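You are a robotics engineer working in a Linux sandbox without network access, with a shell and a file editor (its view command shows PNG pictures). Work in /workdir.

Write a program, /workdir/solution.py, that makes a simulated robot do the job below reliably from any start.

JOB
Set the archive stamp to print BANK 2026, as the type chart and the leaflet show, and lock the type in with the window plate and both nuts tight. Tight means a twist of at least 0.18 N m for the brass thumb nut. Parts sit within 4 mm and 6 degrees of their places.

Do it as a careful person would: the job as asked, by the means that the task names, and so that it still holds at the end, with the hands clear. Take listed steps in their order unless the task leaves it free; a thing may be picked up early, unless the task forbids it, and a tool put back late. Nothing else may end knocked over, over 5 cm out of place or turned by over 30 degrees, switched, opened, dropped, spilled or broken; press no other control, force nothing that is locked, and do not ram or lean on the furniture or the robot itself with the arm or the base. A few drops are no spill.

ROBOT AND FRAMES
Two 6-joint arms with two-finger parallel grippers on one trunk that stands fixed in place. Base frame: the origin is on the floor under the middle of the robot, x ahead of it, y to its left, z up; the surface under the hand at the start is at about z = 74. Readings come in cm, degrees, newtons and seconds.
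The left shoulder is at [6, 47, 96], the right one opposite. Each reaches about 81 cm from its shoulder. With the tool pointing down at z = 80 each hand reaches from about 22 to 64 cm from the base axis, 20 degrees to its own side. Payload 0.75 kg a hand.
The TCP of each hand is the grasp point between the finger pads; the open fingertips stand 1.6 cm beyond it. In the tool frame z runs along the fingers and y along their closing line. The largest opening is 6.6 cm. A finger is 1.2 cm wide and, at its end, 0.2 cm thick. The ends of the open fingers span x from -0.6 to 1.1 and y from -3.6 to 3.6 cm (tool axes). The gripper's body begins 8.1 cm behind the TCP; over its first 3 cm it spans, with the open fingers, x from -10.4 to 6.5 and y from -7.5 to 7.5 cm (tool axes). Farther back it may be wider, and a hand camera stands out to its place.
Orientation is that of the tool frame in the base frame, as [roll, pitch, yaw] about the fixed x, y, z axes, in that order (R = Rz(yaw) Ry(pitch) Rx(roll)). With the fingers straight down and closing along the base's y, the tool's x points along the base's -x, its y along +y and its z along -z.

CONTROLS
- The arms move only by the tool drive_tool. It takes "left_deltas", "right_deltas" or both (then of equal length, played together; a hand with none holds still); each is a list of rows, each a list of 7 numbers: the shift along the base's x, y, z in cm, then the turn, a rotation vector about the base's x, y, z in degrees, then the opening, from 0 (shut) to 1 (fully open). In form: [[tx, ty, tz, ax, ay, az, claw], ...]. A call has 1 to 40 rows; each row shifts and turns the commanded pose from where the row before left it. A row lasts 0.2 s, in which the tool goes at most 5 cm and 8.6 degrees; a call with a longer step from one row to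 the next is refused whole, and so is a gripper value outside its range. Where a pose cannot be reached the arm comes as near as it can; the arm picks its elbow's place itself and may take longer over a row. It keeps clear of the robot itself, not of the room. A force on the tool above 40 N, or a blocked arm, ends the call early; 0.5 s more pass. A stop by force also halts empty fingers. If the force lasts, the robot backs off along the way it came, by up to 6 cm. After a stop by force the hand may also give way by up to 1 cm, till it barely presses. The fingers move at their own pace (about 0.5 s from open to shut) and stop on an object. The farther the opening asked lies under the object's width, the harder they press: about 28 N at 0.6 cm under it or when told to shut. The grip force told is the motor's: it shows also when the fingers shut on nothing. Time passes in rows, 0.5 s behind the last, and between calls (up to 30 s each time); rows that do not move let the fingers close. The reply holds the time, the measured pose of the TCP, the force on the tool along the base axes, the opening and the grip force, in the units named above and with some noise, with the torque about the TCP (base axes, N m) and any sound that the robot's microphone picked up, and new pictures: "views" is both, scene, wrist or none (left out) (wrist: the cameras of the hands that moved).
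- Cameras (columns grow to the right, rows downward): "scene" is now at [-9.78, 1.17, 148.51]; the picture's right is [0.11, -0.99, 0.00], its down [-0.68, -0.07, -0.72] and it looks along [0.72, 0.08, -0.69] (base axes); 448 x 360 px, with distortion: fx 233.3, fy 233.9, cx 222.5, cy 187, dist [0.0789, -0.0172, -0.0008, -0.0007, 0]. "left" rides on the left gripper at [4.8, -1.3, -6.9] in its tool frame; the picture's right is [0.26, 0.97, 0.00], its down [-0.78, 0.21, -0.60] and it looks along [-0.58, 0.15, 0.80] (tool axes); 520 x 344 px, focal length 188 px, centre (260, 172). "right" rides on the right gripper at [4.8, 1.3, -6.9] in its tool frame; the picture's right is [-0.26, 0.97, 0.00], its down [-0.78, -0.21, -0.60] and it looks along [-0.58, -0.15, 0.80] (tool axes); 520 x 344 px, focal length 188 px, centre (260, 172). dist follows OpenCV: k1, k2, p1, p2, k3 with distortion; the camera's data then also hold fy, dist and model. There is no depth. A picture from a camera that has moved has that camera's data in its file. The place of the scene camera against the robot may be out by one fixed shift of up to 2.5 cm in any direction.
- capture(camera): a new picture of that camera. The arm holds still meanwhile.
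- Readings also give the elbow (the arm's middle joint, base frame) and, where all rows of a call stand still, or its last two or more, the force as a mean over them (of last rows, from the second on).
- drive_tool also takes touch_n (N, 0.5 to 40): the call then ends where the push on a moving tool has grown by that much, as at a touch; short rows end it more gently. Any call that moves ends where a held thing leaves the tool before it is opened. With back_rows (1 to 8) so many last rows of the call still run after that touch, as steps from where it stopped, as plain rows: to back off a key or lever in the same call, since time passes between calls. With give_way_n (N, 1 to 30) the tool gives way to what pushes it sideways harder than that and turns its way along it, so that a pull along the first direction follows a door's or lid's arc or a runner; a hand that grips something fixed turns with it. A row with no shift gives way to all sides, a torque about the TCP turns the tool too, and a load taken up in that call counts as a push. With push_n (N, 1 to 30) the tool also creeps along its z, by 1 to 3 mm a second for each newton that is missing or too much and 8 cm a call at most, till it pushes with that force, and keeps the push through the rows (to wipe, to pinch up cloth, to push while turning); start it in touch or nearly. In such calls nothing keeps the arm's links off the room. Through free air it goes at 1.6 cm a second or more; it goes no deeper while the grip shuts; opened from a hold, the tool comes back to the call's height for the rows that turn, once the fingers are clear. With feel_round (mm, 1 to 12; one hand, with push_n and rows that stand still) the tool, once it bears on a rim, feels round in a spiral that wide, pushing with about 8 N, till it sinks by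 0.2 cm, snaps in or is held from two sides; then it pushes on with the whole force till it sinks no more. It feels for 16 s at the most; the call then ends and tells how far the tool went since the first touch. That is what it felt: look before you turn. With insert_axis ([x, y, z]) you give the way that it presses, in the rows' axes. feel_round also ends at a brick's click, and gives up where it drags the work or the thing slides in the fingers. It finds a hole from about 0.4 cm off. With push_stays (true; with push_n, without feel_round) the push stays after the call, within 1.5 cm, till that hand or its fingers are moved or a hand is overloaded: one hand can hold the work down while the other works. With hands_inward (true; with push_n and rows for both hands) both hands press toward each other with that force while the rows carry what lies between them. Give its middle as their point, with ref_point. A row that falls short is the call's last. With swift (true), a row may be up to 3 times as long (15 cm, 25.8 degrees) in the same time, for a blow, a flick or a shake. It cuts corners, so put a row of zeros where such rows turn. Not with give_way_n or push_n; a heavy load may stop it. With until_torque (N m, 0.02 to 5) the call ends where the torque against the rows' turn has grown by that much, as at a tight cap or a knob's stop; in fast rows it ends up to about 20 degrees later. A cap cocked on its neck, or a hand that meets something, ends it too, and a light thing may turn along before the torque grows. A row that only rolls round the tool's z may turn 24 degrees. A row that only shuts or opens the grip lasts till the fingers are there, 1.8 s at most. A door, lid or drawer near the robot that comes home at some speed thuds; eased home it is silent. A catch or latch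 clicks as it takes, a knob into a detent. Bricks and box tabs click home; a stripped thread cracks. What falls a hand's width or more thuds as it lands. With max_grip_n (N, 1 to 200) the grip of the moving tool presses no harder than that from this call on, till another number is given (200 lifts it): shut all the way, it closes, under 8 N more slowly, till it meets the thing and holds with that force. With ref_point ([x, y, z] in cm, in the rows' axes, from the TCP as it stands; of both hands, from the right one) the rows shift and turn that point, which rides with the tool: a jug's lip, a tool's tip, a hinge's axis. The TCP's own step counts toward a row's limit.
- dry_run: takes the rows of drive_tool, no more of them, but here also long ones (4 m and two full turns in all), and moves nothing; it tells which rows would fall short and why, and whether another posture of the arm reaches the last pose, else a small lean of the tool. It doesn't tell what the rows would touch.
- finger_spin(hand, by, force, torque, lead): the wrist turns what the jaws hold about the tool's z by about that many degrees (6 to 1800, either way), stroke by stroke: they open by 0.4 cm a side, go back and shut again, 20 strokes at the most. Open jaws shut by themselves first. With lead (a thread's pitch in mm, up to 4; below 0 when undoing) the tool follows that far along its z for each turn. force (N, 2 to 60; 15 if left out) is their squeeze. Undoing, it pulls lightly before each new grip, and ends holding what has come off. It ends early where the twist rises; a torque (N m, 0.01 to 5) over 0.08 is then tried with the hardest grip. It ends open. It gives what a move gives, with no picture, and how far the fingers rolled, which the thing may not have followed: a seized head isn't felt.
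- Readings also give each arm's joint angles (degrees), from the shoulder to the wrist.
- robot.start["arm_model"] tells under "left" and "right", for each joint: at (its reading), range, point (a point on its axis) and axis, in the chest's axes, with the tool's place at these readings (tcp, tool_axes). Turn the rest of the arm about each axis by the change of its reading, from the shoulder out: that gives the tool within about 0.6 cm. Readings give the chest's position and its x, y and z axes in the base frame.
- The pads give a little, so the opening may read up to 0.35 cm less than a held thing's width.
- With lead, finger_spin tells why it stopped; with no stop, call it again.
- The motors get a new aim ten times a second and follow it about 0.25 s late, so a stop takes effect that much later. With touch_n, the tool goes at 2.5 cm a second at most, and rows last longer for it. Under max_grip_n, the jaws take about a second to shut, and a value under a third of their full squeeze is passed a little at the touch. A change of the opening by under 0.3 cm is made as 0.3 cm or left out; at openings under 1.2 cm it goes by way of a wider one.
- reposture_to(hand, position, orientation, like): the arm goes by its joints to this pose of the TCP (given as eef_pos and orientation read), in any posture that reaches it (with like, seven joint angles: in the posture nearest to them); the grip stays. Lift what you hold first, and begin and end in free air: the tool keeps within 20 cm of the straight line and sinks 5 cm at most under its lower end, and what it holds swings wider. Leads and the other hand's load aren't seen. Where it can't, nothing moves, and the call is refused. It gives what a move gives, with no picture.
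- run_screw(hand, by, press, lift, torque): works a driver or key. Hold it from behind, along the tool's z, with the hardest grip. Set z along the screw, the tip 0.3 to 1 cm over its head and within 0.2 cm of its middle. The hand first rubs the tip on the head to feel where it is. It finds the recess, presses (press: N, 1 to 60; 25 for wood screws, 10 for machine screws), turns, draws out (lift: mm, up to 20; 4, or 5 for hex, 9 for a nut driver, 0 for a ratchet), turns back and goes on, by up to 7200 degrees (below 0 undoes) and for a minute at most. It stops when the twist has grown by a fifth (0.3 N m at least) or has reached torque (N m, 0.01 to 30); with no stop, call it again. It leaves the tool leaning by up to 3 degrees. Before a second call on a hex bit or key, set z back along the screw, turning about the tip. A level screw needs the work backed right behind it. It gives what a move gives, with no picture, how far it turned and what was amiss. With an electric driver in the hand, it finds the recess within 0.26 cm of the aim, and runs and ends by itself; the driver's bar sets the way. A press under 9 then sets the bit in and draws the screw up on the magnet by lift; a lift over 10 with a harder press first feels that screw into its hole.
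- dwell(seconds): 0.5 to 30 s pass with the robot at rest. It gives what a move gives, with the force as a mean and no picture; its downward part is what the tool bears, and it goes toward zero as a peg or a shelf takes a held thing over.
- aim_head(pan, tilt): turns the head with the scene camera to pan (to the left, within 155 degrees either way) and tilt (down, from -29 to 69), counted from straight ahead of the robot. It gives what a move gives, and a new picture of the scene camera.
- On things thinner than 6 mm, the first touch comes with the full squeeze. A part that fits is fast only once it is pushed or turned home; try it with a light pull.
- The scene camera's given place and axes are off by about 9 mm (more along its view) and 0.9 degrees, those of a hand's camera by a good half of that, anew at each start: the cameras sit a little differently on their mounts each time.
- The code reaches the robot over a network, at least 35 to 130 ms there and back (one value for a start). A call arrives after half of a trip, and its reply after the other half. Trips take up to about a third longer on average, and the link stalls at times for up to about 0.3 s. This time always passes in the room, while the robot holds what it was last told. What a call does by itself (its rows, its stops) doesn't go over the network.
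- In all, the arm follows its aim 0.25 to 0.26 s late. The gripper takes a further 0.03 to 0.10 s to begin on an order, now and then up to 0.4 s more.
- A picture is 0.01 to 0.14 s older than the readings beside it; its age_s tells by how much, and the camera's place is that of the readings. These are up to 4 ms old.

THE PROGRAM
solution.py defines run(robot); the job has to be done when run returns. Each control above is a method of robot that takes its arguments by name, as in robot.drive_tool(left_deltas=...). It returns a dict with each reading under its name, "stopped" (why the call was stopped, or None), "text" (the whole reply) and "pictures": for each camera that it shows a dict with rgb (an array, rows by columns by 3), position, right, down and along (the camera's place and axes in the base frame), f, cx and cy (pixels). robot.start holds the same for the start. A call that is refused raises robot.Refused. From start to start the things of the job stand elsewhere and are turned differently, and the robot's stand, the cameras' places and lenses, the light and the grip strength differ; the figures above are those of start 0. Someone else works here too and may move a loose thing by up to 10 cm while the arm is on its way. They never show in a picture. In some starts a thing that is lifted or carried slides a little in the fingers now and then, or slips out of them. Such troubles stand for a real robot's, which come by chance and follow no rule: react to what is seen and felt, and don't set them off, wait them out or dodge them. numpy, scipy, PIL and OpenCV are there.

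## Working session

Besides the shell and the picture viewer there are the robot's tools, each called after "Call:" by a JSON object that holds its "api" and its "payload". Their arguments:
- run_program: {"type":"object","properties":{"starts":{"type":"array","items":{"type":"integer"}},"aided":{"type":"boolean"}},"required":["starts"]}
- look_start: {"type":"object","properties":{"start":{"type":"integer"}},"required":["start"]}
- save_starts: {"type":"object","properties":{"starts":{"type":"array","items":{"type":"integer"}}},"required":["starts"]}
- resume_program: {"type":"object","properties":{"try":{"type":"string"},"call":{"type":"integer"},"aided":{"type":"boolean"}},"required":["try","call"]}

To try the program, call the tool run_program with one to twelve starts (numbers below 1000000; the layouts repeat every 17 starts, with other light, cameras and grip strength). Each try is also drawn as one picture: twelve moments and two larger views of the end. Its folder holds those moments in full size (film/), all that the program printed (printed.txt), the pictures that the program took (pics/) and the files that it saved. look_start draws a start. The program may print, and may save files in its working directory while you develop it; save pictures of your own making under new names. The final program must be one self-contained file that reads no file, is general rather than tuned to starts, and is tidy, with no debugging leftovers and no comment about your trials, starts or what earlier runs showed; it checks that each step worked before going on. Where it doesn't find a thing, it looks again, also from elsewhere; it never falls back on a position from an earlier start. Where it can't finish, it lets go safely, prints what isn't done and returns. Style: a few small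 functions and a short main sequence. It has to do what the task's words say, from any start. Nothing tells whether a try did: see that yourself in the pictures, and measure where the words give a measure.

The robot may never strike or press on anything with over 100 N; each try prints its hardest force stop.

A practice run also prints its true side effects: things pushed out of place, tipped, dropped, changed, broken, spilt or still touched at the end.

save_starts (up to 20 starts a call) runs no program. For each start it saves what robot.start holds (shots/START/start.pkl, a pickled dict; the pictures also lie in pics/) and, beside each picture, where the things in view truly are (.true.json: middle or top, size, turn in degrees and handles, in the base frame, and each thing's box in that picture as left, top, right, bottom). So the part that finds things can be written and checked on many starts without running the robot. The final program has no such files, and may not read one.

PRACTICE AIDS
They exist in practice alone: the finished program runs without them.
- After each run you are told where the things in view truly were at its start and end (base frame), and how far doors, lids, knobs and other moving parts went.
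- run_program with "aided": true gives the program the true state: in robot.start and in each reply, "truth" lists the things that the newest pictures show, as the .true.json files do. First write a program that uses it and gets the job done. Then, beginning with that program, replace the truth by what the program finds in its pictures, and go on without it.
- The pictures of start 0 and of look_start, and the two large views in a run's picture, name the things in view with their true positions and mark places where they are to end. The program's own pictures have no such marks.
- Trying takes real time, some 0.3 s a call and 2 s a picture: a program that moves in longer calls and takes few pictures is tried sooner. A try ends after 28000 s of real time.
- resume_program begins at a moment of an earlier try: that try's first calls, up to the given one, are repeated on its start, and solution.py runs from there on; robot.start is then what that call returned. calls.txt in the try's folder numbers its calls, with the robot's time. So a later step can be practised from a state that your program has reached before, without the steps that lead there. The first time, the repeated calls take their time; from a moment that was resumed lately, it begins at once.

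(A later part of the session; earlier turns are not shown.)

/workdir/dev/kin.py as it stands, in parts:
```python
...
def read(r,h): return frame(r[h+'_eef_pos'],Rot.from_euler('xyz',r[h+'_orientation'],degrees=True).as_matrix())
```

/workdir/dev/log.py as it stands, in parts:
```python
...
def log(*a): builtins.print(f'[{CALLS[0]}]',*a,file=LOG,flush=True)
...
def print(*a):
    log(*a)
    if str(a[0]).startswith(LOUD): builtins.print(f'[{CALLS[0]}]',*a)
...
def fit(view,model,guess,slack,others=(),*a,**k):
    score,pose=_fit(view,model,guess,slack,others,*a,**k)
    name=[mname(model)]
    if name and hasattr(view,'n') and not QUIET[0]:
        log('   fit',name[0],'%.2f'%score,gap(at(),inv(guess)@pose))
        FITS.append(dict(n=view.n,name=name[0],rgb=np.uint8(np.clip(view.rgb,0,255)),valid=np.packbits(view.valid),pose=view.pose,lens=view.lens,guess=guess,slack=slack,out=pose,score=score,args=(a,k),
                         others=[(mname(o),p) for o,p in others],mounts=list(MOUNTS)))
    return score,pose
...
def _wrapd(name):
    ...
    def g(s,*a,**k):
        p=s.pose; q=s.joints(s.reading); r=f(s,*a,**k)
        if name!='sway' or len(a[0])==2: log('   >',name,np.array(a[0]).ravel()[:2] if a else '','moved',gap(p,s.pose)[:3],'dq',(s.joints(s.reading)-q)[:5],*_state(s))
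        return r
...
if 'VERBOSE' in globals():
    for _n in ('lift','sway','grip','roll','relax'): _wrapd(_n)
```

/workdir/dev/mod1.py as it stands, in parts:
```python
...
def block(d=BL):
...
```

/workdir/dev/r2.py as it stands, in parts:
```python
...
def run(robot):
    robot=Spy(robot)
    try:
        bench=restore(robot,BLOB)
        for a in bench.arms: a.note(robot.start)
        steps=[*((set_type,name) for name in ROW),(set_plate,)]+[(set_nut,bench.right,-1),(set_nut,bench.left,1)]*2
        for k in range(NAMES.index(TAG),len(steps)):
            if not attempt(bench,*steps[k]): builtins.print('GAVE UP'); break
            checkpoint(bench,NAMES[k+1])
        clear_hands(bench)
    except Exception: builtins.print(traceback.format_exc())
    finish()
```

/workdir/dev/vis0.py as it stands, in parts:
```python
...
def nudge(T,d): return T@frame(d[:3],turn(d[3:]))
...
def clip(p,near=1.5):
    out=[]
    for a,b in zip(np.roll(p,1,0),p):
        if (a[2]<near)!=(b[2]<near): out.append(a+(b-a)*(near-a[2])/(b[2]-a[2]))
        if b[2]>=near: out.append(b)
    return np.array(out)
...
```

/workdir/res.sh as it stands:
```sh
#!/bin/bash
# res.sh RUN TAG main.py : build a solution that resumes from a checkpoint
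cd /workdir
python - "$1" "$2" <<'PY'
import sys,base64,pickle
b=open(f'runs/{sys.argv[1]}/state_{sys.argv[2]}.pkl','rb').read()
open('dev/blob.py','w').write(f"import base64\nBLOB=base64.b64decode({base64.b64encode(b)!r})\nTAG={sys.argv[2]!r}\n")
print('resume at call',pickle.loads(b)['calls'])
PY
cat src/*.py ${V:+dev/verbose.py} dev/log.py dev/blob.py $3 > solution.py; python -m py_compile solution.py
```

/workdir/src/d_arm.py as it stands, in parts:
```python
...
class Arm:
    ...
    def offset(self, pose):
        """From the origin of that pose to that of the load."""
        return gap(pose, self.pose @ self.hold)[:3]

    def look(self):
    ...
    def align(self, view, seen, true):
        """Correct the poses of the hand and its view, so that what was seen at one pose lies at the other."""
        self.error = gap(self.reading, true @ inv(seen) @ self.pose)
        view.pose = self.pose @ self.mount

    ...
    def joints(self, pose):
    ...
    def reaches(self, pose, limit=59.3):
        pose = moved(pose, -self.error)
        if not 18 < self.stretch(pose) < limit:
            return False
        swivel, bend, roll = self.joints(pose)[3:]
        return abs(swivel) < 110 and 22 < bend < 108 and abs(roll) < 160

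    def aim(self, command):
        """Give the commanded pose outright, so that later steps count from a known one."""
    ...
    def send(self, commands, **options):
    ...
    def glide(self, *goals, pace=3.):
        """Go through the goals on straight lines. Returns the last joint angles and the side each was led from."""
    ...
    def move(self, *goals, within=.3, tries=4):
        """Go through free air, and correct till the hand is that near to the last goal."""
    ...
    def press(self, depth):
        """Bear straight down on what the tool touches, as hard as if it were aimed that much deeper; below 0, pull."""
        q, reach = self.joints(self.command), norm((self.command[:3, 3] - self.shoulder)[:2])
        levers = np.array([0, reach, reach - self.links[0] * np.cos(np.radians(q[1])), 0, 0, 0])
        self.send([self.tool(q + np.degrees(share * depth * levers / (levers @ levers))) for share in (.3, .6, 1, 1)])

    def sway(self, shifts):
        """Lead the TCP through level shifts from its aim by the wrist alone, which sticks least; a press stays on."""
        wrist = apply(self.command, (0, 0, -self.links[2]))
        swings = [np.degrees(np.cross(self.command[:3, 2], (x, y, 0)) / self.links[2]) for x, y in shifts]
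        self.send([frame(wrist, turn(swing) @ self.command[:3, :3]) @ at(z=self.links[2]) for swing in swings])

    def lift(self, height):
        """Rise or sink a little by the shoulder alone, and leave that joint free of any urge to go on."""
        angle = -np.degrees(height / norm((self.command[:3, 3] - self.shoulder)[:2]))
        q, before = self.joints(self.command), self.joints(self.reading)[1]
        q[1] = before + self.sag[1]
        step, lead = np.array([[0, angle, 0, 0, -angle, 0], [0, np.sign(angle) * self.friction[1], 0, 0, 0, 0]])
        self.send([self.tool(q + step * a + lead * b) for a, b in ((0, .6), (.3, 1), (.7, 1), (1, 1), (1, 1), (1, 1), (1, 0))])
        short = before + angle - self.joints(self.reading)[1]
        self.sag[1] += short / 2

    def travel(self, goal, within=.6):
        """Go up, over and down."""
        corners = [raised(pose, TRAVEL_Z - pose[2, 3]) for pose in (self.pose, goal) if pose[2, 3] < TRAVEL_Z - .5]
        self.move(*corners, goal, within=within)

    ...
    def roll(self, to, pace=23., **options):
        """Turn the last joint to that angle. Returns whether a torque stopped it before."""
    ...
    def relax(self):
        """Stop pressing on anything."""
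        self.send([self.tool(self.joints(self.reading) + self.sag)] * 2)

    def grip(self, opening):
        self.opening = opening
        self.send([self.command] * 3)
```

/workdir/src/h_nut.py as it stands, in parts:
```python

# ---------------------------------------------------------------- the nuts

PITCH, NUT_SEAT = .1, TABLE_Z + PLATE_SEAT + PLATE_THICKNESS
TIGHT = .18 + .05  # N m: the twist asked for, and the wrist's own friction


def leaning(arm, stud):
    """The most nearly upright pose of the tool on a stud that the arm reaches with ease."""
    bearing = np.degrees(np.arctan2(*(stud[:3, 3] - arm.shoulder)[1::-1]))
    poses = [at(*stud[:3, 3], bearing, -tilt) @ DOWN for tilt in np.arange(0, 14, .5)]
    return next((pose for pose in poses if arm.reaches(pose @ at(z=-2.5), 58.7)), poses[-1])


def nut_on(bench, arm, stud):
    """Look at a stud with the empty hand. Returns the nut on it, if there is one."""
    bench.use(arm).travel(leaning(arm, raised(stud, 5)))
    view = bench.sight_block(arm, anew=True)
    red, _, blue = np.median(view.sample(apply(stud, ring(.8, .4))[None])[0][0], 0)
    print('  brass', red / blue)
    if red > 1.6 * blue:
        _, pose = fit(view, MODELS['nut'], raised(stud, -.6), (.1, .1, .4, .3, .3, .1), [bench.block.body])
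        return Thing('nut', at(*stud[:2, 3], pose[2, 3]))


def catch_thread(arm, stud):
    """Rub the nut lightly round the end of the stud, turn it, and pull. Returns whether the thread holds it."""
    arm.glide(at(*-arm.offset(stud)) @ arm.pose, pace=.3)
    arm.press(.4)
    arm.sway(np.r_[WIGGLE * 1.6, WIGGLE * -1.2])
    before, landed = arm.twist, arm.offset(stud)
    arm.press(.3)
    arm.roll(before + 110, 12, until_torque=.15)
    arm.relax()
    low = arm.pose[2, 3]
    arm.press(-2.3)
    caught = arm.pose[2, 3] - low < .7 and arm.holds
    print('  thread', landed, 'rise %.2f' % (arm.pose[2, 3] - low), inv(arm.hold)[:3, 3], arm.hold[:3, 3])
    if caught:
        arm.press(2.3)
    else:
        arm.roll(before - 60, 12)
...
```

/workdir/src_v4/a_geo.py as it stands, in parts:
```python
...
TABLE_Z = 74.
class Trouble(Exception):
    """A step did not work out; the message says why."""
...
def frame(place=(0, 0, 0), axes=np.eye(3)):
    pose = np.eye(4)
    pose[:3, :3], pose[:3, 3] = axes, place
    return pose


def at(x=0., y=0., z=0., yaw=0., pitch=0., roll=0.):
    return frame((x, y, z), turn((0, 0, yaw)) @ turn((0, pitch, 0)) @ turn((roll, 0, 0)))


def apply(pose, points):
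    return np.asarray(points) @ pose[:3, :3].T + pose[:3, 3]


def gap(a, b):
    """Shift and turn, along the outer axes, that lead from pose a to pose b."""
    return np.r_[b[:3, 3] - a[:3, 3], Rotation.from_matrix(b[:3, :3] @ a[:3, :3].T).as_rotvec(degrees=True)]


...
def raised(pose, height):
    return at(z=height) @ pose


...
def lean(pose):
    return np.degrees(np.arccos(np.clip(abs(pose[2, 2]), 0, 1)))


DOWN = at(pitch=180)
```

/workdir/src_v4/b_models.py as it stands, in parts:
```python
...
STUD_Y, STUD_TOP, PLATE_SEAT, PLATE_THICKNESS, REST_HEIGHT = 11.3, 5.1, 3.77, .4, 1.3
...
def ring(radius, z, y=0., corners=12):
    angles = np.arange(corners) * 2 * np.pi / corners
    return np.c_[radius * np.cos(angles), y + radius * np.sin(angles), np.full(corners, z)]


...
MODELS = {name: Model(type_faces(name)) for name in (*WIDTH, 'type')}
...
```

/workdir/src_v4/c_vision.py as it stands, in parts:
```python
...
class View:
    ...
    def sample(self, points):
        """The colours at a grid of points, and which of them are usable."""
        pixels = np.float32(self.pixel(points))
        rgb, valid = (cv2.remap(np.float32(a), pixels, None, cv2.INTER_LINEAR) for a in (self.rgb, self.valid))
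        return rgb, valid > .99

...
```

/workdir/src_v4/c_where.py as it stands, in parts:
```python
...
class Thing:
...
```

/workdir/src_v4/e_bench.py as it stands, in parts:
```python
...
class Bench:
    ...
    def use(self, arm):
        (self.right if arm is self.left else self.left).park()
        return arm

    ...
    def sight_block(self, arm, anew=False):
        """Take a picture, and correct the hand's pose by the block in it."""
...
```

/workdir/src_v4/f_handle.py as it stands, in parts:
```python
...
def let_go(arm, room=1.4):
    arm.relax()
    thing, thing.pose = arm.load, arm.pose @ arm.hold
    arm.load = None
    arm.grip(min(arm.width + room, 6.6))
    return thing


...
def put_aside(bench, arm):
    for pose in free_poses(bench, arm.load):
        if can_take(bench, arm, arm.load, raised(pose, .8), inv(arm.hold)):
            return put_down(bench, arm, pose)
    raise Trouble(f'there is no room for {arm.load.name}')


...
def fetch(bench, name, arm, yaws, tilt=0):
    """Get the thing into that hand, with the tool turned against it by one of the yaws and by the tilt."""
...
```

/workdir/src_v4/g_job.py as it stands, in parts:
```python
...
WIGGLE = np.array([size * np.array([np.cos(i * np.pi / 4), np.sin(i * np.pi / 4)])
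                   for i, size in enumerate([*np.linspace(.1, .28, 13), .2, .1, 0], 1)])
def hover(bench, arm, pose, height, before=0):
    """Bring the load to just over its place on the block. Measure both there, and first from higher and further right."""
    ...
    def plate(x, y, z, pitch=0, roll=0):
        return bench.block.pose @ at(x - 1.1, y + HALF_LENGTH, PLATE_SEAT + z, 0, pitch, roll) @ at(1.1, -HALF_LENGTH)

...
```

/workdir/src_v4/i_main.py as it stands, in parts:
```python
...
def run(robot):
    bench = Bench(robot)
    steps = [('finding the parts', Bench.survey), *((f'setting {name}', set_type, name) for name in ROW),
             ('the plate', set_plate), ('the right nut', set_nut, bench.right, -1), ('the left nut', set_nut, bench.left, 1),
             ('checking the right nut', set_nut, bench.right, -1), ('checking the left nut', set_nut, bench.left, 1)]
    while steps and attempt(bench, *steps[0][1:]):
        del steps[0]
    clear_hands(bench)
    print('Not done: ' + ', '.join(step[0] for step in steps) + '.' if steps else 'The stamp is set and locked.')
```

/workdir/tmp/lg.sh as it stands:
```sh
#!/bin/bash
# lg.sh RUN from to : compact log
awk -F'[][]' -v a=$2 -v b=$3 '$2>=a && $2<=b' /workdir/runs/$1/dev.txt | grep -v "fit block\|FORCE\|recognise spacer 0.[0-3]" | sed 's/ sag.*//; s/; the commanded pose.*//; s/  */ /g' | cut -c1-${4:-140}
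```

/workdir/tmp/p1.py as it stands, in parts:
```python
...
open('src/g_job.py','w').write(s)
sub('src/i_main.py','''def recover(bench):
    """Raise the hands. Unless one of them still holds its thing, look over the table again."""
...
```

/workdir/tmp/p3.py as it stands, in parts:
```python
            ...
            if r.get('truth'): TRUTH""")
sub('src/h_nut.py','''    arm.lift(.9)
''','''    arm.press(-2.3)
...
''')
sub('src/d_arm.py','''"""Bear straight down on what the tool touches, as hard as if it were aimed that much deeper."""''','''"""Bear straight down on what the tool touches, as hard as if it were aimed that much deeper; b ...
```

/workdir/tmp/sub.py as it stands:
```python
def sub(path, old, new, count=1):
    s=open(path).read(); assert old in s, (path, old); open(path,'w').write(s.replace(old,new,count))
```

```bash
cd /workdir && python - <<'E'
import re,sys; sys.path.insert(0,'tmp')
from sub import sub
s=open('src/d_arm.py').read()
a=s.index('    def lift(self, height):'); b=s.index('    def travel(self')
s=s[:a]+'''    def nudge(self, shift):
        """Shift the TCP a little by the elbow and the wrist, which stick less than the shoulder."""
        q, steps = self.joints(self.command), np.eye(6)[2:5]
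        slopes = [self.tool(q + step)[:3, 3] - self.command[:3, 3] for step in steps]
        self.send([self.tool(q + shift @ inv(slopes) @ steps)] * 2)

'''+s[b:]
open('src/d_arm.py','w').write(s)
open('src/h_nut.py','w').write('''

# ---------------------------------------------------------------- the nuts

PITCH, NUT_SEAT = .1, TABLE_Z + PLATE_SEAT + PLATE_THICKNESS
TIGHT = .18 + .05  # N m: the twist asked for, and the wrist's own friction


def leaning(arm, stud, stretch=57.4):
    """The most nearly upright pose of the tool on a stud for which the arm need not stretch farther than that."""
    bearing = np.degrees(np.arctan2(*(stud[:3, 3] - arm.shoulder)[1::-1]))
    poses = [at(*stud[:3, 3], bearing, -tilt) @ DOWN for tilt in np.arange(0, 12, .5)]
    return next((pose for pose in poses if arm.reaches(pose @ at(z=-2.5), stretch)), poses[-1])


def nut_on(bench, arm, stud):
    """Look at a stud with the empty hand. Returns the nut on it, if there is one."""
    bench.use(arm).travel(leaning(arm, raised(stud, 5)))
    view = bench.sight_block(arm, anew=True)
    red, _, blue = np.median(view.sample(apply(stud, ring(.8, .4))[None])[0][0], 0)
    if red > 1.6 * blue:
        _, pose = fit(view, MODELS['nut'], raised(stud, -.6), (.1, .1, .4, .3, .3, .1), [bench.block.body])
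        print('  NUT', red / blue, pose[2, 3] - NUT_SEAT)
        return Thing('nut', at(*stud[:2, 3], pose[2, 3]))


def catch_thread(arm, stud):
    """Rub the nut lightly round the end of the stud, turn it, and pull. Returns whether the thread holds it."""
    arm.glide(at(*-arm.offset(stud)) @ arm.pose, pace=.3)
    arm.press(.4)
    arm.sway(np.r_[WIGGLE * 1.6, WIGGLE * -1.2])
    before, landed = arm.twist, arm.offset(stud)
    arm.press(.3)
    arm.roll(before + 110, 12, until_torque=.15)
    arm.relax()
    low = arm.pose[2, 3]
    arm.press(-2.3)
    caught = arm.pose[2, 3] - low < .7 and arm.holds
    print('  thread', landed, 'rise %.2f' % (arm.pose[2, 3] - low), inv(arm.hold)[:3, 3], arm.hold[:3, 3])
    if caught:
        arm.press(2.3)
    else:
        arm.roll(before - 60, 12)
        arm.move(raised(arm.pose, 2), within=1)
    return caught


def start_nut(bench, arm, stud):
    """Fetch a nut and get it into the thread. After a miss it may sit askew in the fingers, so take it afresh."""
    error, tool = arm.error, leaning(arm, stud, 58.7)
    for _ in range(4):
        fetch(bench, 'nut', arm, sorted(range(-180, 180, 15), key=abs), -lean(tool))
        arm.error = error
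        arm.aim(arm.command)
        hover(bench, arm, frame(stud[:3, 3], (tool @ arm.hold)[:3, :3]), .6)
        if catch_thread(arm, stud):
            arm.roll(165, 12, until_torque=.15)
            let_go(arm)
            return leave_nut(arm)
        put_aside(bench, arm)
    raise Trouble('the nut does not go onto the stud')


def leave_nut(arm):
    arm.grip(3.8)
    arm.move(raised(arm.pose, 4), within=1)


def regrip_nut(bench, arm, nut, angle):
    """Open the fingers, turn them back to that angle and shut them round the nut, just clear of the plate."""
    arm.grip(3.8)
    arm.roll(angle)
    view = arm.look()
    score, seen = fit(view, nut.model, nut.pose, (.3, .3, .02, .3, .3, .1), [bench.block.body])
    if score < .35:
        raise Trouble('the nut is not on its stud')
    arm.align(view, frame(seen[:3, 3]), frame(nut.pose[:3, 3]))
    for _ in range(7):
        miss = (*nut.pose[:2, 3], NUT_SEAT + .3) - apply(arm.pose, (.08, 0, 1.6))
        if abs(miss).max() < .16:
            break
        arm.nudge(np.clip(miss * .8, -.4, .4))
    if abs(miss).max() > .35:
        raise Trouble('the fingers do not get round the nut')
    arm.grip(0)
    print('  nut %.2f' % score, gap(nut.pose, seen)[:3], miss, arm.width)
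    if not is_gripped(arm):
        raise Trouble('the fingers missed the nut')


def is_gripped(arm):
    return 2.34 < arm.width < 2.7


def wring_nut(bench, arm, nut):
    """Turn the nut on in small steps, till it is amply tight or the fingers slip. Returns the greatest torque met."""
    regrip_nut(bench, arm, nut, -25)
    torques = []
    for angle in range(-20, 16, 5):
        arm.roll(angle, 3)
        torques.append(-arm.reading[:3, 2] @ arm.reply[arm.side + '_torque'])
        if torques[-1] > TIGHT + .06 or not is_gripped(arm):
            break
    print('  wring', np.array(torques), arm.reply[arm.side + '_grasp_force'])
    return max(torques)


def tighten_nut(bench, arm, nut):
    """Run the nut down in long strokes till it bears on the plate, then wring it till it is tight twice in a row."""
    torque, bears = 0, nut.pose[2, 3] < NUT_SEAT + .2
    for _ in range(18):
        if bears:
            before, torque = torque, wring_nut(bench, arm, nut)
            if min(before, torque) > TIGHT:
                return
            bears = torque > .16
        else:
            regrip_nut(bench, arm, nut, -165)  # a whole number of the nut's twelve flats back
            height = max(nut.pose[2, 3] - NUT_SEAT, 0)
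            bears = arm.roll(165, 23 if height > .3 else 10, until_torque=.13)
            nut.pose = raised(nut.pose, -min((arm.twist + 165) / 360 * PITCH, height))
            print('  stroke', bears, '%.0f %.2f' % (arm.twist, height))
    raise Trouble('the nut does not get tight')


def set_nut(bench, arm, side):
    """Screw a nut onto the stud on that side, unless one is there, and make it tight."""
    stud = bench.block.pose @ at(0, side * STUD_Y, STUD_TOP)
    nut = None if arm.load else nut_on(bench, arm, stud)
    if not nut:
        start_nut(bench, arm, stud)
        nut = nut_on(bench, arm, stud)
    if not nut:
        raise Trouble('the nut has not stayed on its stud')
    arm.opening = 3.8
    arm.move(frame((*stud[:2, 3], NUT_SEAT + .6), leaning(arm, stud)[:3, :3]) @ at(z=-1.6), within=.2)
    arm.relax()
    tighten_nut(bench, arm, nut)
    leave_nut(arm)
    nut = nut_on(bench, arm, stud)
    if not nut or nut.pose[2, 3] > NUT_SEAT + .4:
        raise Trouble('the nut does not sit on the plate')
''')
sub('src/i_main.py','''('the plate', set_plate), ('the right nut', set_nut, bench.right, -1), ('the left nut', set_nut, bench.left, 1),
             ('checking the right nut', set_nut, bench.right, -1), ('checking the left nut', set_nut, bench.left, 1)]''','''('the plate', set_plate), ('the left nut', set_nut, bench.left, 1), ('the right nut', set_nut, bench.right, -1),
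             ('checking the left nut again', set_nut, bench.left, 1)]''')
sub('dev/r2.py','[(set_nut,bench.right,-1),(set_nut,bench.left,1)]*2','[(set_nut,bench.left,1),(set_nut,bench.right,-1),(set_nut,bench.left,1)]')
sub('dev/log.py',"('lift','sway','grip','roll','relax')","('nudge','grip','roll','relax')")
sub('dev/log.py',"np.array(a[0]).ravel()[:2]","np.array(a[0]).ravel()[:3]")
E
V=1 ./res.sh 057_start105 p dev/r2.py
```

```text
resume at call 538
```

Call:
{"api": "resume_program", "payload": {"try": "057_start105", "call": 538, "aided": true}}

```text
start 105: the program ran to its end; ended at 1369 s after 248 calls; force stops 0; side effects: none; picture: runs/060_start105/film.png
truly, at the start (base frame, cm): letter b type middle [48.1, 34.7, 75.3], turned -90.0 degrees; letter a type middle [31.5, -10.4, 75.3], turned -131.0 degrees; letter n type middle [38.9, 45.2, 75.3], turned -106.0 degrees; letter k type middle [61.0, -9.7, 75.3], turned -129.0 degrees; type spacer middle [52.4, 25.4, 75.0], turned -114.0 degrees; figure two type middle [42.2, -19.3, 75.3], turned -93.0 degrees; figure nought type middle [36.5, 26.4, 75.3], turned -108.0 degrees; figure two type middle [45.7, 41.0, 75.3], turned -108.0 degrees; figure six type middle [35.9, -0.7, 75.3], turned -98.0 degrees; window plate middle [60.0, 25.0, 75.5], turned -84.0 degrees; brass thumb nut middle [55.6, -4.7, 74.5], turned 80.0 degrees; brass thumb nut middle [62.4, -22.4, 74.5], turned 55.0 degrees; stamp block middle [45.0, 10.0, 76.6], turned -90.0 degrees; figure five type middle [43.0, 36.5, 75.3], turned -86.0 degrees; letter x type middle [49.0, -16.5, 75.3], turned -97.0 degrees; plate rest middle [60.0, 25.0, 74.6], turned -84.0 degrees
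truly, at the end (base frame, cm): letter b type middle [45.0, 3.6, 78.3], turned -90.0 degrees; letter a type middle [45.0, 5.4, 78.3], turned -90.0 degrees; letter n type middle [45.0, 7.3, 78.3], turned -90.0 degrees; letter k type middle [45.0, 9.2, 78.3], turned -90.0 degrees; type spacer middle [45.0, 10.6, 78.0], turned -90.0 degrees; figure two type middle [45.0, 15.0, 78.3], turned -90.0 degrees; figure nought type middle [45.0, 13.4, 78.3], turned -90.0 degrees; figure two type middle [45.0, 11.9, 78.3], turned -90.0 degrees; figure six type middle [45.0, 16.6, 78.3], turned -90.0 degrees; window plate middle [45.0, 9.9, 78.0], turned -90.0 degrees; brass thumb nut middle [45.1, 21.3, 78.7], turned 86.0 degrees; brass thumb nut middle [45.0, -1.3, 78.7], turned 61.0 degrees; figure five type middle [43.0, 36.5, 75.3], turned -86.0 degrees; letter x type middle [49.0, -16.5, 75.3], turned -97.0 degrees; plate rest middle [60.0, 25.0, 74.6], turned -84.0 degrees; stamp block middle [45.0, 10.0, 76.6], turned -90.0 degrees
[786] cpu 20 s, pictures 42
```

```bash
cd /workdir && cat > tmp/nl.sh <<'E'
#!/bin/bash
grep "nudge\|\]   nut \|NUT\|thread\|wring\|stroke\|Trouble\|STOPPED\|truth nuts\|CHECK" /workdir/runs/$1/dev.txt | grep -v "torque grew" | sed 's/; the commanded pose.*//; s/  */ /g; s/ dq .*//' | cut -c1-150
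E
chmod +x tmp/nl.sh; tmp/nl.sh 060_start105
```

```text
[540] truth nuts []
[543] truth nuts []
[545] truth nuts []
[551] truth nuts [([33.2, 0.4, 76.1], 83.0, 2)]
[559] truth nuts []
[561] truth nuts []
[567] truth nuts [([45.0, 21.6, 82.4], 98.0, 2)]
[569] truth nuts [([44.9, 21.5, 80.1], 97.0, 1)]
[576] thread [-0.02 -0.13 -0.28] rise 0.12 [0.11 -0.00 1.81] [0.11 0.00 1.81]
[584] truth nuts [([45.1, 21.2, 79.3], -62.0, 0)]
[584] NUT 4.024031 0.656423717460811
[589] truth nuts [([45.1, 21.2, 79.3], -62.0, 0)]
[590] > nudge [-0.28 0.02 -0.16] moved [-0.11 0.25 -0.05]
[591] > nudge [-0.18 -0.18 -0.12] moved [-0.18 -0.22 -0.03]
[592] nut 0.83 [-0.21 -0.40 0.02] [-0.04 0.01 -0.12] 2.43
[593] stroke False 164 0.66
[596] truth nuts [([44.9, 21.2, 79.2], -29.0, 0)]
[597] nut 0.79 [-0.12 -0.02 0.03] [-0.06 0.13 -0.02] 2.43
[598] stroke False 164 0.57
[601] truth nuts [([44.9, 21.2, 79.1], 2.0, 0)]
[602] nut 0.78 [0.02 -0.01 0.01] [0.08 0.06 0.02] 2.43
[603] stroke False 164 0.47
[606] truth nuts [([44.9, 21.3, 79.0], 32.0, 0)]
[607] nut 0.76 [0.02 0.04 0.01] [0.02 0.14 0.02] 2.43
[608] stroke False 164 0.38
[611] truth nuts [([44.9, 21.3, 78.9], 62.0, 0)]
[612] nut 0.74 [0.01 0.01 0.00] [0.03 0.12 0.02] 2.43
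[613] stroke False 164 0.29
[616] truth nuts [([44.9, 21.3, 78.8], 92.0, 0)]
[617] > nudge [-0.01 0.14 -0.01] moved [-0.03 0.23 -0.00]
[618] nut 0.72 [-0.00 0.03 0.01] [0.02 -0.06 -0.01] 2.43
[619] stroke False 164 0.20
[622] truth nuts [([44.9, 21.3, 78.7], 122.0, 0)]
[623] nut 0.71 [0.02 0.01 0.01] [0.04 0.05 0.01] 2.43
[625] stroke True -135 0.11
[628] truth nuts [([44.9, 21.3, 78.7], 92.0, 0)]
[629] > nudge [0.15 -0.10 -0.01] moved [0.20 -0.17 0.00]
[630] nut 0.72 [-0.07 0.21 -0.01] [-0.03 0.05 -0.02] 2.49
[633] wring [0.10 0.24 0.31] 22.8
[636] truth nuts [([45.1, 21.3, 78.7], 91.0, 0)]
[637] nut 0.72 [0.12 -0.00 0.00] [0.04 0.02 0.01] 2.49
[640] wring [0.10 0.19 0.34] 23.0
[644] truth nuts [([45.1, 21.3, 78.7], 91.0, 0)]
[644] NUT 4.1017165 0.12428798404828001
[644] CHECKPOINT n
[647] truth nuts [([45.1, 21.3, 78.7], 91.0, 0)]
[649] truth nuts [([45.1, 21.3, 78.7], 91.0, 0)]
[651] truth nuts [([45.1, 21.3, 78.7], 91.0, 0)]
[659] truth nuts [([45.1, 21.3, 78.7], 91.0, 0)]
[665] truth nuts [([45.1, 21.3, 78.7], 91.0, 0)]
[668] truth nuts [([45.1, 21.3, 78.7], 91.0, 0)]
[676] truth nuts [([45.1, 21.3, 78.7], 91.0, 0), ([44.9, -1.6, 82.3], 72.0, 2)]
[678] truth nuts [([45.1, 21.3, 78.7], 91.0, 0), ([44.8, -1.4, 80.3], 71.0, 1)]
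[685] thread [0.19 -0.03 -0.44] rise 0.27 [0.09 0.03 1.89] [0.16 -0.02 1.88]
[693] truth nuts [([45.1, 21.3, 78.7], 91.0, 0), ([45.0, -1.3, 79.3], -95.0, 0)]
[693] NUT 4.209409 0.6465024473057639
[698] truth nuts [([45.1, 21.3, 78.7], 91.0, 0), ([45.0, -1.3, 79.3], -95.0, 0)]
[699] > nudge [0.05 -0.17 -0.15] moved [0.14 -0.04 0.12]
[700] > nudge [-0.06 -0.14 -0.25] moved [-0.12 -0.16 -0.37]
[701] nut 0.85 [0.02 -0.17 0.03] [0.05 -0.00 0.06] 2.43
[702] stroke False 164 0.65
[705] truth nuts [([44.9, 21.2, 78.7], 92.0, 0), ([45.0, -1.4, 79.2], -64.0, 0)]
[706] nut 0.85 [0.01 -0.08 0.03] [0.13 -0.06 0.05] 2.43
[707] stroke False 164 0.56
[710] truth nuts [([44.9, 21.2, 78.7], 92.0, 0), ([44.9, -1.4, 79.1], -35.0, 0)]
[711] nut 0.83 [0.01 -0.03 0.01] [0.15 0.00 0.05] 2.43
[712] stroke False 164 0.46
[715] truth nuts [([44.9, 21.2, 78.7], 92.0, 0), ([44.9, -1.4, 79.0], -5.0, 0)]
[716] nut 0.80 [-0.02 0.03 0.01] [-0.06 -0.01 -0.09] 2.43
[717] stroke False 164 0.37
[720] truth nuts [([44.9, 21.2, 78.7], 92.0, 0), ([44.9, -1.4, 78.9], 25.0, 0)]
[721] nut 0.78 [0.01 -0.01 0.01] [0.04 0.05 -0.14] 2.43
[722] stroke False 165 0.28
[725] truth nuts [([44.9, 21.2, 78.7], 92.0, 0), ([44.9, -1.4, 78.8], 55.0, 0)]
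[726] nut 0.76 [-0.01 0.04 0.00] [0.01 0.04 0.04] 2.43
[727] stroke False 165 0.19
[730] truth nuts [([45.0, 21.2, 78.7], 92.0, 0), ([44.9, -1.4, 78.7], 86.0, 0)]
[731] nut 0.76 [0.02 -0.01 0.01] [-0.01 0.06 -0.14] 2.43
[733] stroke True -140 0.10
[736] truth nuts [([45.0, 21.2, 78.7], 92.0, 0), ([45.0, -1.4, 78.7], 62.0, 0)]
[737] nut 0.71 [0.00 0.04 -0.01] [0.11 0.11 -0.01] 2.46
[740] wring [0.23 0.26 0.30] 22.4
[743] truth nuts [([44.9, 21.2, 78.7], 92.0, 0), ([44.9, -1.4, 78.7], 62.0, 0)]
[744] > nudge [0.05 0.17 -0.02] moved [0.16 0.15 0.04]
[745] nut 0.68 [0.02 -0.01 -0.01] [-0.10 0.06 -0.06] 2.46
[747] wring [0.17 0.30] 23.5
[751] truth nuts [([45.0, 21.2, 78.7], 92.0, 0), ([45.0, -1.4, 78.7], 62.0, 0)]
[751] NUT 4.065345 0.14754533189510255
[751] CHECKPOINT m
[754] truth nuts [([45.0, 21.2, 78.7], 92.0, 0), ([45.0, -1.4, 78.7], 62.0, 0)]
[754] NUT 3.9700541 0.07519353981096799
[759] truth nuts [([45.0, 21.2, 78.7], 92.0, 0), ([45.0, -1.4, 78.7], 62.0, 0)]
[760] > nudge [-0.03 -0.11 -0.23] moved [0.17 -0.23 -0.03]
[761] > nudge [-0.18 0.08 -0.20] moved [-0.22 0.15 -0.33]
[762] nut 0.73 [0.00 -0.15 0.00] [0.00 -0.05 0.08] 2.49
[770] wring [0.11 0.19 0.26 0.28 0.28 0.12 0.27 0.16] 23.0
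[773] truth nuts [([45.1, 21.3, 78.7], 89.0, 0), ([45.0, -1.3, 78.7], 61.0, 0)]
[774] > nudge [0.28 -0.10 0.08] moved [0.28 -0.14 0.08]
[775] nut 0.76 [0.15 0.01 -0.00] [0.05 0.02 0.03] 2.49
[779] wring [0.02 0.10 0.23 0.45] 23.4
[783] truth nuts [([45.1, 21.3, 78.7], 86.0, 0), ([45.0, -1.3, 78.7], 61.0, 0)]
[783] NUT 3.9105375 0.0736547297283181
[783] CHECKPOINT N
```

```bash
cd /workdir && for r in 057_start102 057_start105; do echo == $r; grep -n "Trouble\|SET B" runs/$r/dev.txt | head -5; done; tmp/lg.sh 057_start102 44 100 150 | grep -v "recognise\|error\| r to" | head -70
```

```text
== 057_start102
138:[64] Trouble: B does not go into the channel.
172:[80] Trouble: stopped in row 6 (left hand): the force on the tool passed its limit at 40 N (the readings are from after the stop); the commanded pose is now the measured one.
241:[113] SET B 0.98 [-0.06 -0.11 -0.14 0.73 1.16 -0.56]
== 057_start105
90:[46] Trouble: B was not found.
208:[107] Trouble: B does not go into the channel.
256:[132] Trouble: B does not go into the channel.
305:[149] SET B 0.99 [-0.01 0.01 0.05 0.46 1.12 -0.40]
314:[154] Trouble: A is no longer where it was.
[45] l to [47.33 10.00 88.00] off [-0.12 -0.07 -0.13 0.40 0.30 -0.70] w 6.59
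[46] plate:0.41 2:0.82 N:0.83 B:0.82 5:0.80 spacer:0.75 0:0.77 nut:0.93 6:0.81 A:0.83 2:0.82 X:0.87 nut:0.93 spacer:0.51 K:0.87
[46] CHECKPOINT 0
[47] l to [49.80 38.61 84.40] off [0.15 0.14 0.13 0.05 -0.47 -0.14] w 3.81
[48] fit B 0.90 [0.03 0.03 0.22 0.82 2.37 0.55]
[49] l to [49.95 38.51 80.40] off [-0.01 -0.14 -0.08 -0.25 0.11 0.68] w 3.81
[50] fit B 0.91 [0.06 0.02 -0.04 -0.45 0.49 -0.29]
[51] l to [50.01 38.51 76.90] off [-0.15 -0.04 -0.04 0.07 0.19 0.26] w 3.81
[52] l to [50.01 38.51 76.90] off [0.02 -0.01 -0.04 -0.08 0.01 -0.05] w 3.81
[53] grip 0 2.1
[54] l to [50.05 38.50 80.36] off [-0.17 0.06 -0.30 -0.00 0.32 -0.00] w 2.1
[55] l to [44.92 1.80 84.88] off [-0.02 0.02 -0.02 0.38 0.18 0.29] w 2.1
[56] fit B 0.91 [0.02 0.03 -0.22 0.07 0.05 0.05]
[57] l to [44.86 4.78 81.60] off [0.00 -0.03 0.07 -0.51 -0.17 -0.10] w 2.1
[58] fit B 0.89 [-0.01 0.03 0.04 0.18 0.00 -0.01]
[59] l to [44.88 4.77 81.36] off [-0.07 0.01 0.02 0.04 -0.00 -0.41] w 2.1
[59] type [0.40 0.70 1.10 10.00] [0.33 0.70 1.12]
[60] l to [44.88 4.77 80.01] off [0.06 -0.05 0.77 -0.20 -0.47 0.10] w 2.08
[60] type [0.40 0.70 -0.25 10.00] [0.48 0.64 0.53]
[61] l to [43.68 4.82 80.59] off [0.29 0.12 0.05 0.11 -0.27 0.30] w 2.08
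[61] type [-0.80 0.70 0.33 10.00] [-0.49 0.83 0.37]
[62] l to [44.43 4.79 79.80] off [0.06 -0.02 1.00 -0.27 -0.65 0.12] w 2.08
[62] type [-0.60 0.70 -0.25 0.00] [-0.50 0.67 0.75]
[63] l to [44.97 3.56 79.95] off [0.21 0.35 0.86 0.23 -0.25 0.72] w 2.08
[63] type [0.00 -0.50 -0.10 0.00] [0.22 -0.14 0.76]
[64] l to [44.98 3.76 79.55] off [0.21 0.23 1.25 0.13 -0.36 0.42] w 2.08
[64] above 0.75
[64] Trouble: B does not go into the channel.
[65] l to [45.19 3.99 84.80] off [-0.28 0.32 -0.88 0.63 0.45 -0.40] w 2.08
[66] grip 6.6 6.59
[67] l to [44.88 1.77 85.06] off [-0.18 0.29 -0.97 0.85 0.70 0.39] w 2.08
[68] l to [44.88 1.77 85.06] off [-0.05 -0.10 0.13 0.15 0.19 -0.41] w 2.08
[69] fit B 0.91 [0.00 0.05 -0.03 1.89 0.06 -0.08]
[70] l to [44.87 4.82 81.59] off [0.03 -0.27 0.94 -0.84 -0.66 0.14] w 2.08
[71] l to [44.87 4.82 81.59] off [0.11 0.14 -0.08 0.11 -0.04 -0.39] w 2.08
[72] l to [44.87 4.82 81.59] off [0.15 -0.01 0.09 0.10 -0.02 0.01] w 2.08
[73] l to [44.87 4.82 81.59] off [0.13 -0.05 0.09 -0.00 -0.11 0.01] w 2.08
[74] fit B 0.90 [-0.01 0.04 0.06 0.06 0.03 0.00]
[75] l to [44.88 4.79 81.34] off [0.14 -0.12 0.53 -0.21 -0.38 0.22] w 2.08
[75] type [0.40 0.70 1.10 10.00] [0.56 0.57 1.63]
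[76] l to [44.88 4.79 79.99] off [0.01 -0.13 0.52 -0.31 -0.27 0.31] w 2.08
[76] type [0.40 0.70 -0.25 10.00] [0.43 0.55 0.27]
[77] l to [43.68 4.84 80.31] off [0.69 0.20 0.05 -0.13 -0.78 0.25] w 2.08
[77] type [-0.80 0.70 0.07 10.00] [-0.07 0.90 0.13]
[78] l to [44.43 4.81 79.78] off [0.40 0.26 0.17 0.01 -0.87 0.43] w 2.08
[78] type [-0.60 0.70 -0.25 0.00] [-0.15 0.96 -0.08]
[79] drive_tool STOPPED stopped in row 6 (left hand): the force on the tool passed its limit at 40 N (the readings are from after the stop)
[80] Trouble: stopped in row 6 (left hand): the force on the tool passed its limit at 40 N (the readings are from after the stop)
[81] l to [45.17 4.23 83.99] off [0.05 -0.07 -0.79 0.42 0.38 -0.11] w 2.08
[82] grip 6.6 6.59
[83] l to [32.98 0.88 78.52] off [0.10 -0.19 0.29 -0.30 -0.25 0.30] w 2.08
[84] fit B 0.90 [0.00 -0.02 -0.05 0.04 0.10 0.05]
[85] l to [32.97 0.90 76.57] off [0.03 0.00 0.42 -0.24 -0.07 -0.25] w 2.08
[87] grip 3.88 3.87
[88] l to [33.02 1.05 80.97] off [0.11 -0.07 -0.03 -0.50 -0.10 -0.00] w 3.87
[89] l to [33.08 0.83 84.40] off [-0.08 0.07 -0.08 0.13 -0.04 -0.08] w 3.87
[90] fit B 0.92 [-0.02 0.07 0.04 -0.82 -0.61 0.26]
[91] l to [33.26 0.66 80.40] off [0.07 -0.02 0.09 0.26 0.05 -0.06] w 3.87
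[92] fit B 0.92 [-0.06 0.00 -0.04 -0.21 -0.23 -0.27]
[93] l to [33.20 0.67 76.90] off [0.00 0.15 0.10 -0.13 0.07 -0.10] w 3.87
[94] l to [33.20 0.67 76.90] off [-0.07 0.13 -0.22 0.27 0.07 -0.10] w 3.87
[95] l to [33.20 0.67 76.90] off [-0.10 0.00 -0.17 0.16 -0.02 0.30] w 3.87
[96] grip 0 2.1
[97] l to [33.10 0.64 80.27] off [-0.07 -0.05 -0.35 0.10 0.30 0.00] w 2.1
[98] l to [44.94 1.77 84.79] off [-0.19 0.18 0.15 0.29 0.22 0.09] w 2.1
[99] fit B 0.91 [0.02 -0.00 -0.09 0.45 -0.05 -0.04]
[100] l to [44.91 4.80 81.38] off [0.26 -0.14 0.05 -0.29 -0.36 0.06] w 2.1
```

```bash
cd /workdir && grep -h "SET \|above" runs/057_start10*/dev.txt | cut -c1-80 | paste - - | awk '{$1=$1};1' | head -70
```

```text
[63] above 0.10 [67] SET B 0.99 [-0.02 -0.09 -0.01 0.92 1.30 -0.08]
[99] above 0.17 [103] SET A 0.98 [-0.04 0.11 0.11 0.12 0.79 0.70]
[120] above 0.18 [124] SET N 0.98 [-0.02 0.07 0.13 -0.08 1.43 -0.03]
[157] above 0.22 [161] SET K 0.98 [-0.01 0.06 0.16 0.11 1.20 0.42]
[178] above 0.23 [182] SET spacer 0.85 [-0.05 0.12 0.35 -1.43 0.24 0.69]
[199] above 0.20 [203] SET 2 0.99 [-0.00 0.05 0.07 -0.01 1.20 1.09]
[220] above 0.17 [224] SET 0 0.98 [-0.01 0.14 -0.00 -0.82 1.03 0.26]
[258] above 0.07 [262] SET 2 0.99 [-0.01 -0.03 -0.05 0.10 1.43 0.48]
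[295] above 0.28 [299] SET 6 0.99 [-0.05 0.12 0.17 1.31 0.94 1.01]
[333] SET plate 0.70 [0.08 0.16 -0.00 0.02 -0.08 0.42] [114] above -0.48
[118] SET B 1.00 [-0.05 0.08 0.00 -0.52 3.08 -0.36] [136] above -0.02
[140] SET A 0.99 [-0.05 0.03 0.11 0.58 0.72 -0.36] [159] above 0.07
[163] SET N 0.99 [-0.03 0.03 0.04 0.21 0.95 -0.06] [200] above -0.01
[204] SET K 0.99 [-0.04 -0.08 -0.02 -0.60 1.55 0.29] [221] above -0.01
[225] SET spacer 0.84 [-0.09 0.00 0.12 -0.99 1.98 0.26] [245] above -0.02
[249] SET 2 0.98 [-0.09 -0.03 -0.04 -0.07 1.52 0.60] [266] above -0.11
[270] SET 0 0.99 [-0.04 -0.05 -0.05 -0.80 0.63 0.85] [303] above -0.13
[307] SET 2 0.99 [-0.04 -0.06 -0.01 -0.36 1.53 0.18] [340] above 0.04
[344] SET 6 1.00 [-0.02 -0.06 0.01 -0.59 0.96 0.08] [375] SET plate 0.65 [0.09 0.17 -0.02 -0.29 -0.10 0.28]
[64] above 0.75 [109] above -0.07
[113] SET B 0.98 [-0.06 -0.11 -0.14 0.73 1.16 -0.56] [148] above -0.09
[152] SET A 0.97 [-0.04 0.00 0.09 0.79 0.91 -0.70] [170] above -0.00
[174] SET N 0.98 [-0.02 0.06 0.15 -0.04 0.55 -0.17] [207] above 0.05
[211] SET K 0.97 [-0.04 0.01 0.13 -0.20 1.06 0.28] [229] above 0.06
[233] SET spacer 0.87 [-0.06 0.13 0.40 -1.21 1.82 0.00] [251] above -0.10
[255] SET 2 0.97 [-0.02 -0.01 0.07 -0.39 0.40 -0.13] [272] above -0.05
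[276] SET 0 0.97 [-0.03 -0.03 0.03 -0.76 0.66 -0.36] [311] above -0.08
[315] SET 2 0.98 [-0.04 -0.04 0.03 -0.37 1.03 -0.12] [352] above 0.06
[356] SET 6 0.98 [-0.02 0.11 0.16 0.63 0.50 0.65] [398] SET plate 0.75 [0.15 -0.00 0.36 1.61 -0.11 -0.19]
[64] above 0.01 [68] SET B 1.00 [-0.03 -0.02 0.04 0.41 1.78 -0.34]
[87] above 0.02 [91] SET A 0.98 [-0.02 0.04 0.13 0.15 0.90 -0.94]
[108] above 0.06 [112] SET N 1.00 [-0.02 0.05 0.09 0.14 1.51 0.11]
[147] above -0.00 [151] SET K 0.99 [-0.00 0.05 0.15 -0.06 1.30 0.04]
[168] above 0.04 [172] SET spacer 0.85 [-0.09 -0.06 0.07 -1.03 1.21 0.90]
[190] above 0.01 [194] SET 2 0.99 [-0.05 -0.08 -0.06 -0.26 1.49 -0.01]
[211] above -0.02 [215] SET 0 0.98 [-0.04 -0.07 -0.03 -1.16 0.55 -0.06]
[251] above -0.12 [255] SET 2 1.00 [-0.03 -0.10 -0.07 -0.70 1.12 0.23]
[289] above 0.01 [293] SET 6 0.99 [-0.04 -0.01 0.11 -0.40 0.83 -0.10]
[328] SET plate 0.71 [0.06 0.09 1.44 -0.22 -0.19 0.04] [335] SET plate 0.75 [0.03 0.12 0.12 0.51 -0.04 -0.01]
[63] above -0.18 [67] SET B 1.00 [-0.02 0.02 0.01 0.45 1.18 -0.36]
[88] above -0.15 [92] SET A 0.98 [-0.07 -0.09 -0.04 0.14 1.31 -0.53]
[112] above -0.15 [116] SET N 1.00 [-0.01 0.07 0.13 -0.05 0.27 -0.13]
[150] above -0.02 [154] SET K 0.98 [-0.07 -0.06 0.02 -0.52 1.43 0.17]
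[171] above -0.14 [175] SET spacer 0.88 [-0.06 0.08 0.27 -1.35 0.62 0.04]
[195] above -0.25 [199] SET 2 0.99 [-0.03 -0.03 -0.01 -0.22 1.17 -0.04]
[267] above -0.24 [271] SET 0 1.00 [-0.04 -0.07 -0.05 -0.90 0.45 0.29]
[304] above 0.07 [308] SET 2 1.00 [-0.02 0.03 -0.02 -0.89 0.93 -0.16]
[344] above -0.11 [348] SET 6 1.00 [-0.01 0.11 0.18 1.14 0.72 0.40]
[382] SET plate 0.74 [0.09 0.05 -0.14 -0.56 -0.03 0.57] [107] above 0.59
[132] above 0.50 [145] above -0.30
[149] SET B 0.99 [-0.01 0.01 0.05 0.46 1.12 -0.40] [233] above -0.23
[237] SET A 0.97 [-0.04 0.06 0.16 0.47 0.15 -0.18] [255] above -0.17
[259] SET N 0.98 [-0.01 0.06 0.13 -0.13 0.58 -0.20] [294] above -0.17
[298] SET K 0.97 [-0.07 -0.06 0.03 -0.54 1.44 0.07] [328] above -0.15
[332] SET spacer 0.85 [-0.08 0.05 0.25 -1.05 0.92 0.15] [350] above -0.22
[354] SET 2 0.98 [-0.01 -0.02 0.02 -0.14 0.71 -0.01] [420] above -0.18
[424] SET 0 0.97 [-0.04 -0.02 -0.02 -1.14 0.86 0.02] [461] above -0.35
[465] SET 2 0.98 [-0.04 -0.01 -0.02 -0.72 1.53 -0.37] [483] above -0.11
[487] SET 6 0.98 [-0.05 0.05 0.11 -0.43 0.64 -0.05] [538] SET plate 0.74 [0.05 -0.02 0.41 -0.29 -0.18 0.38]
```

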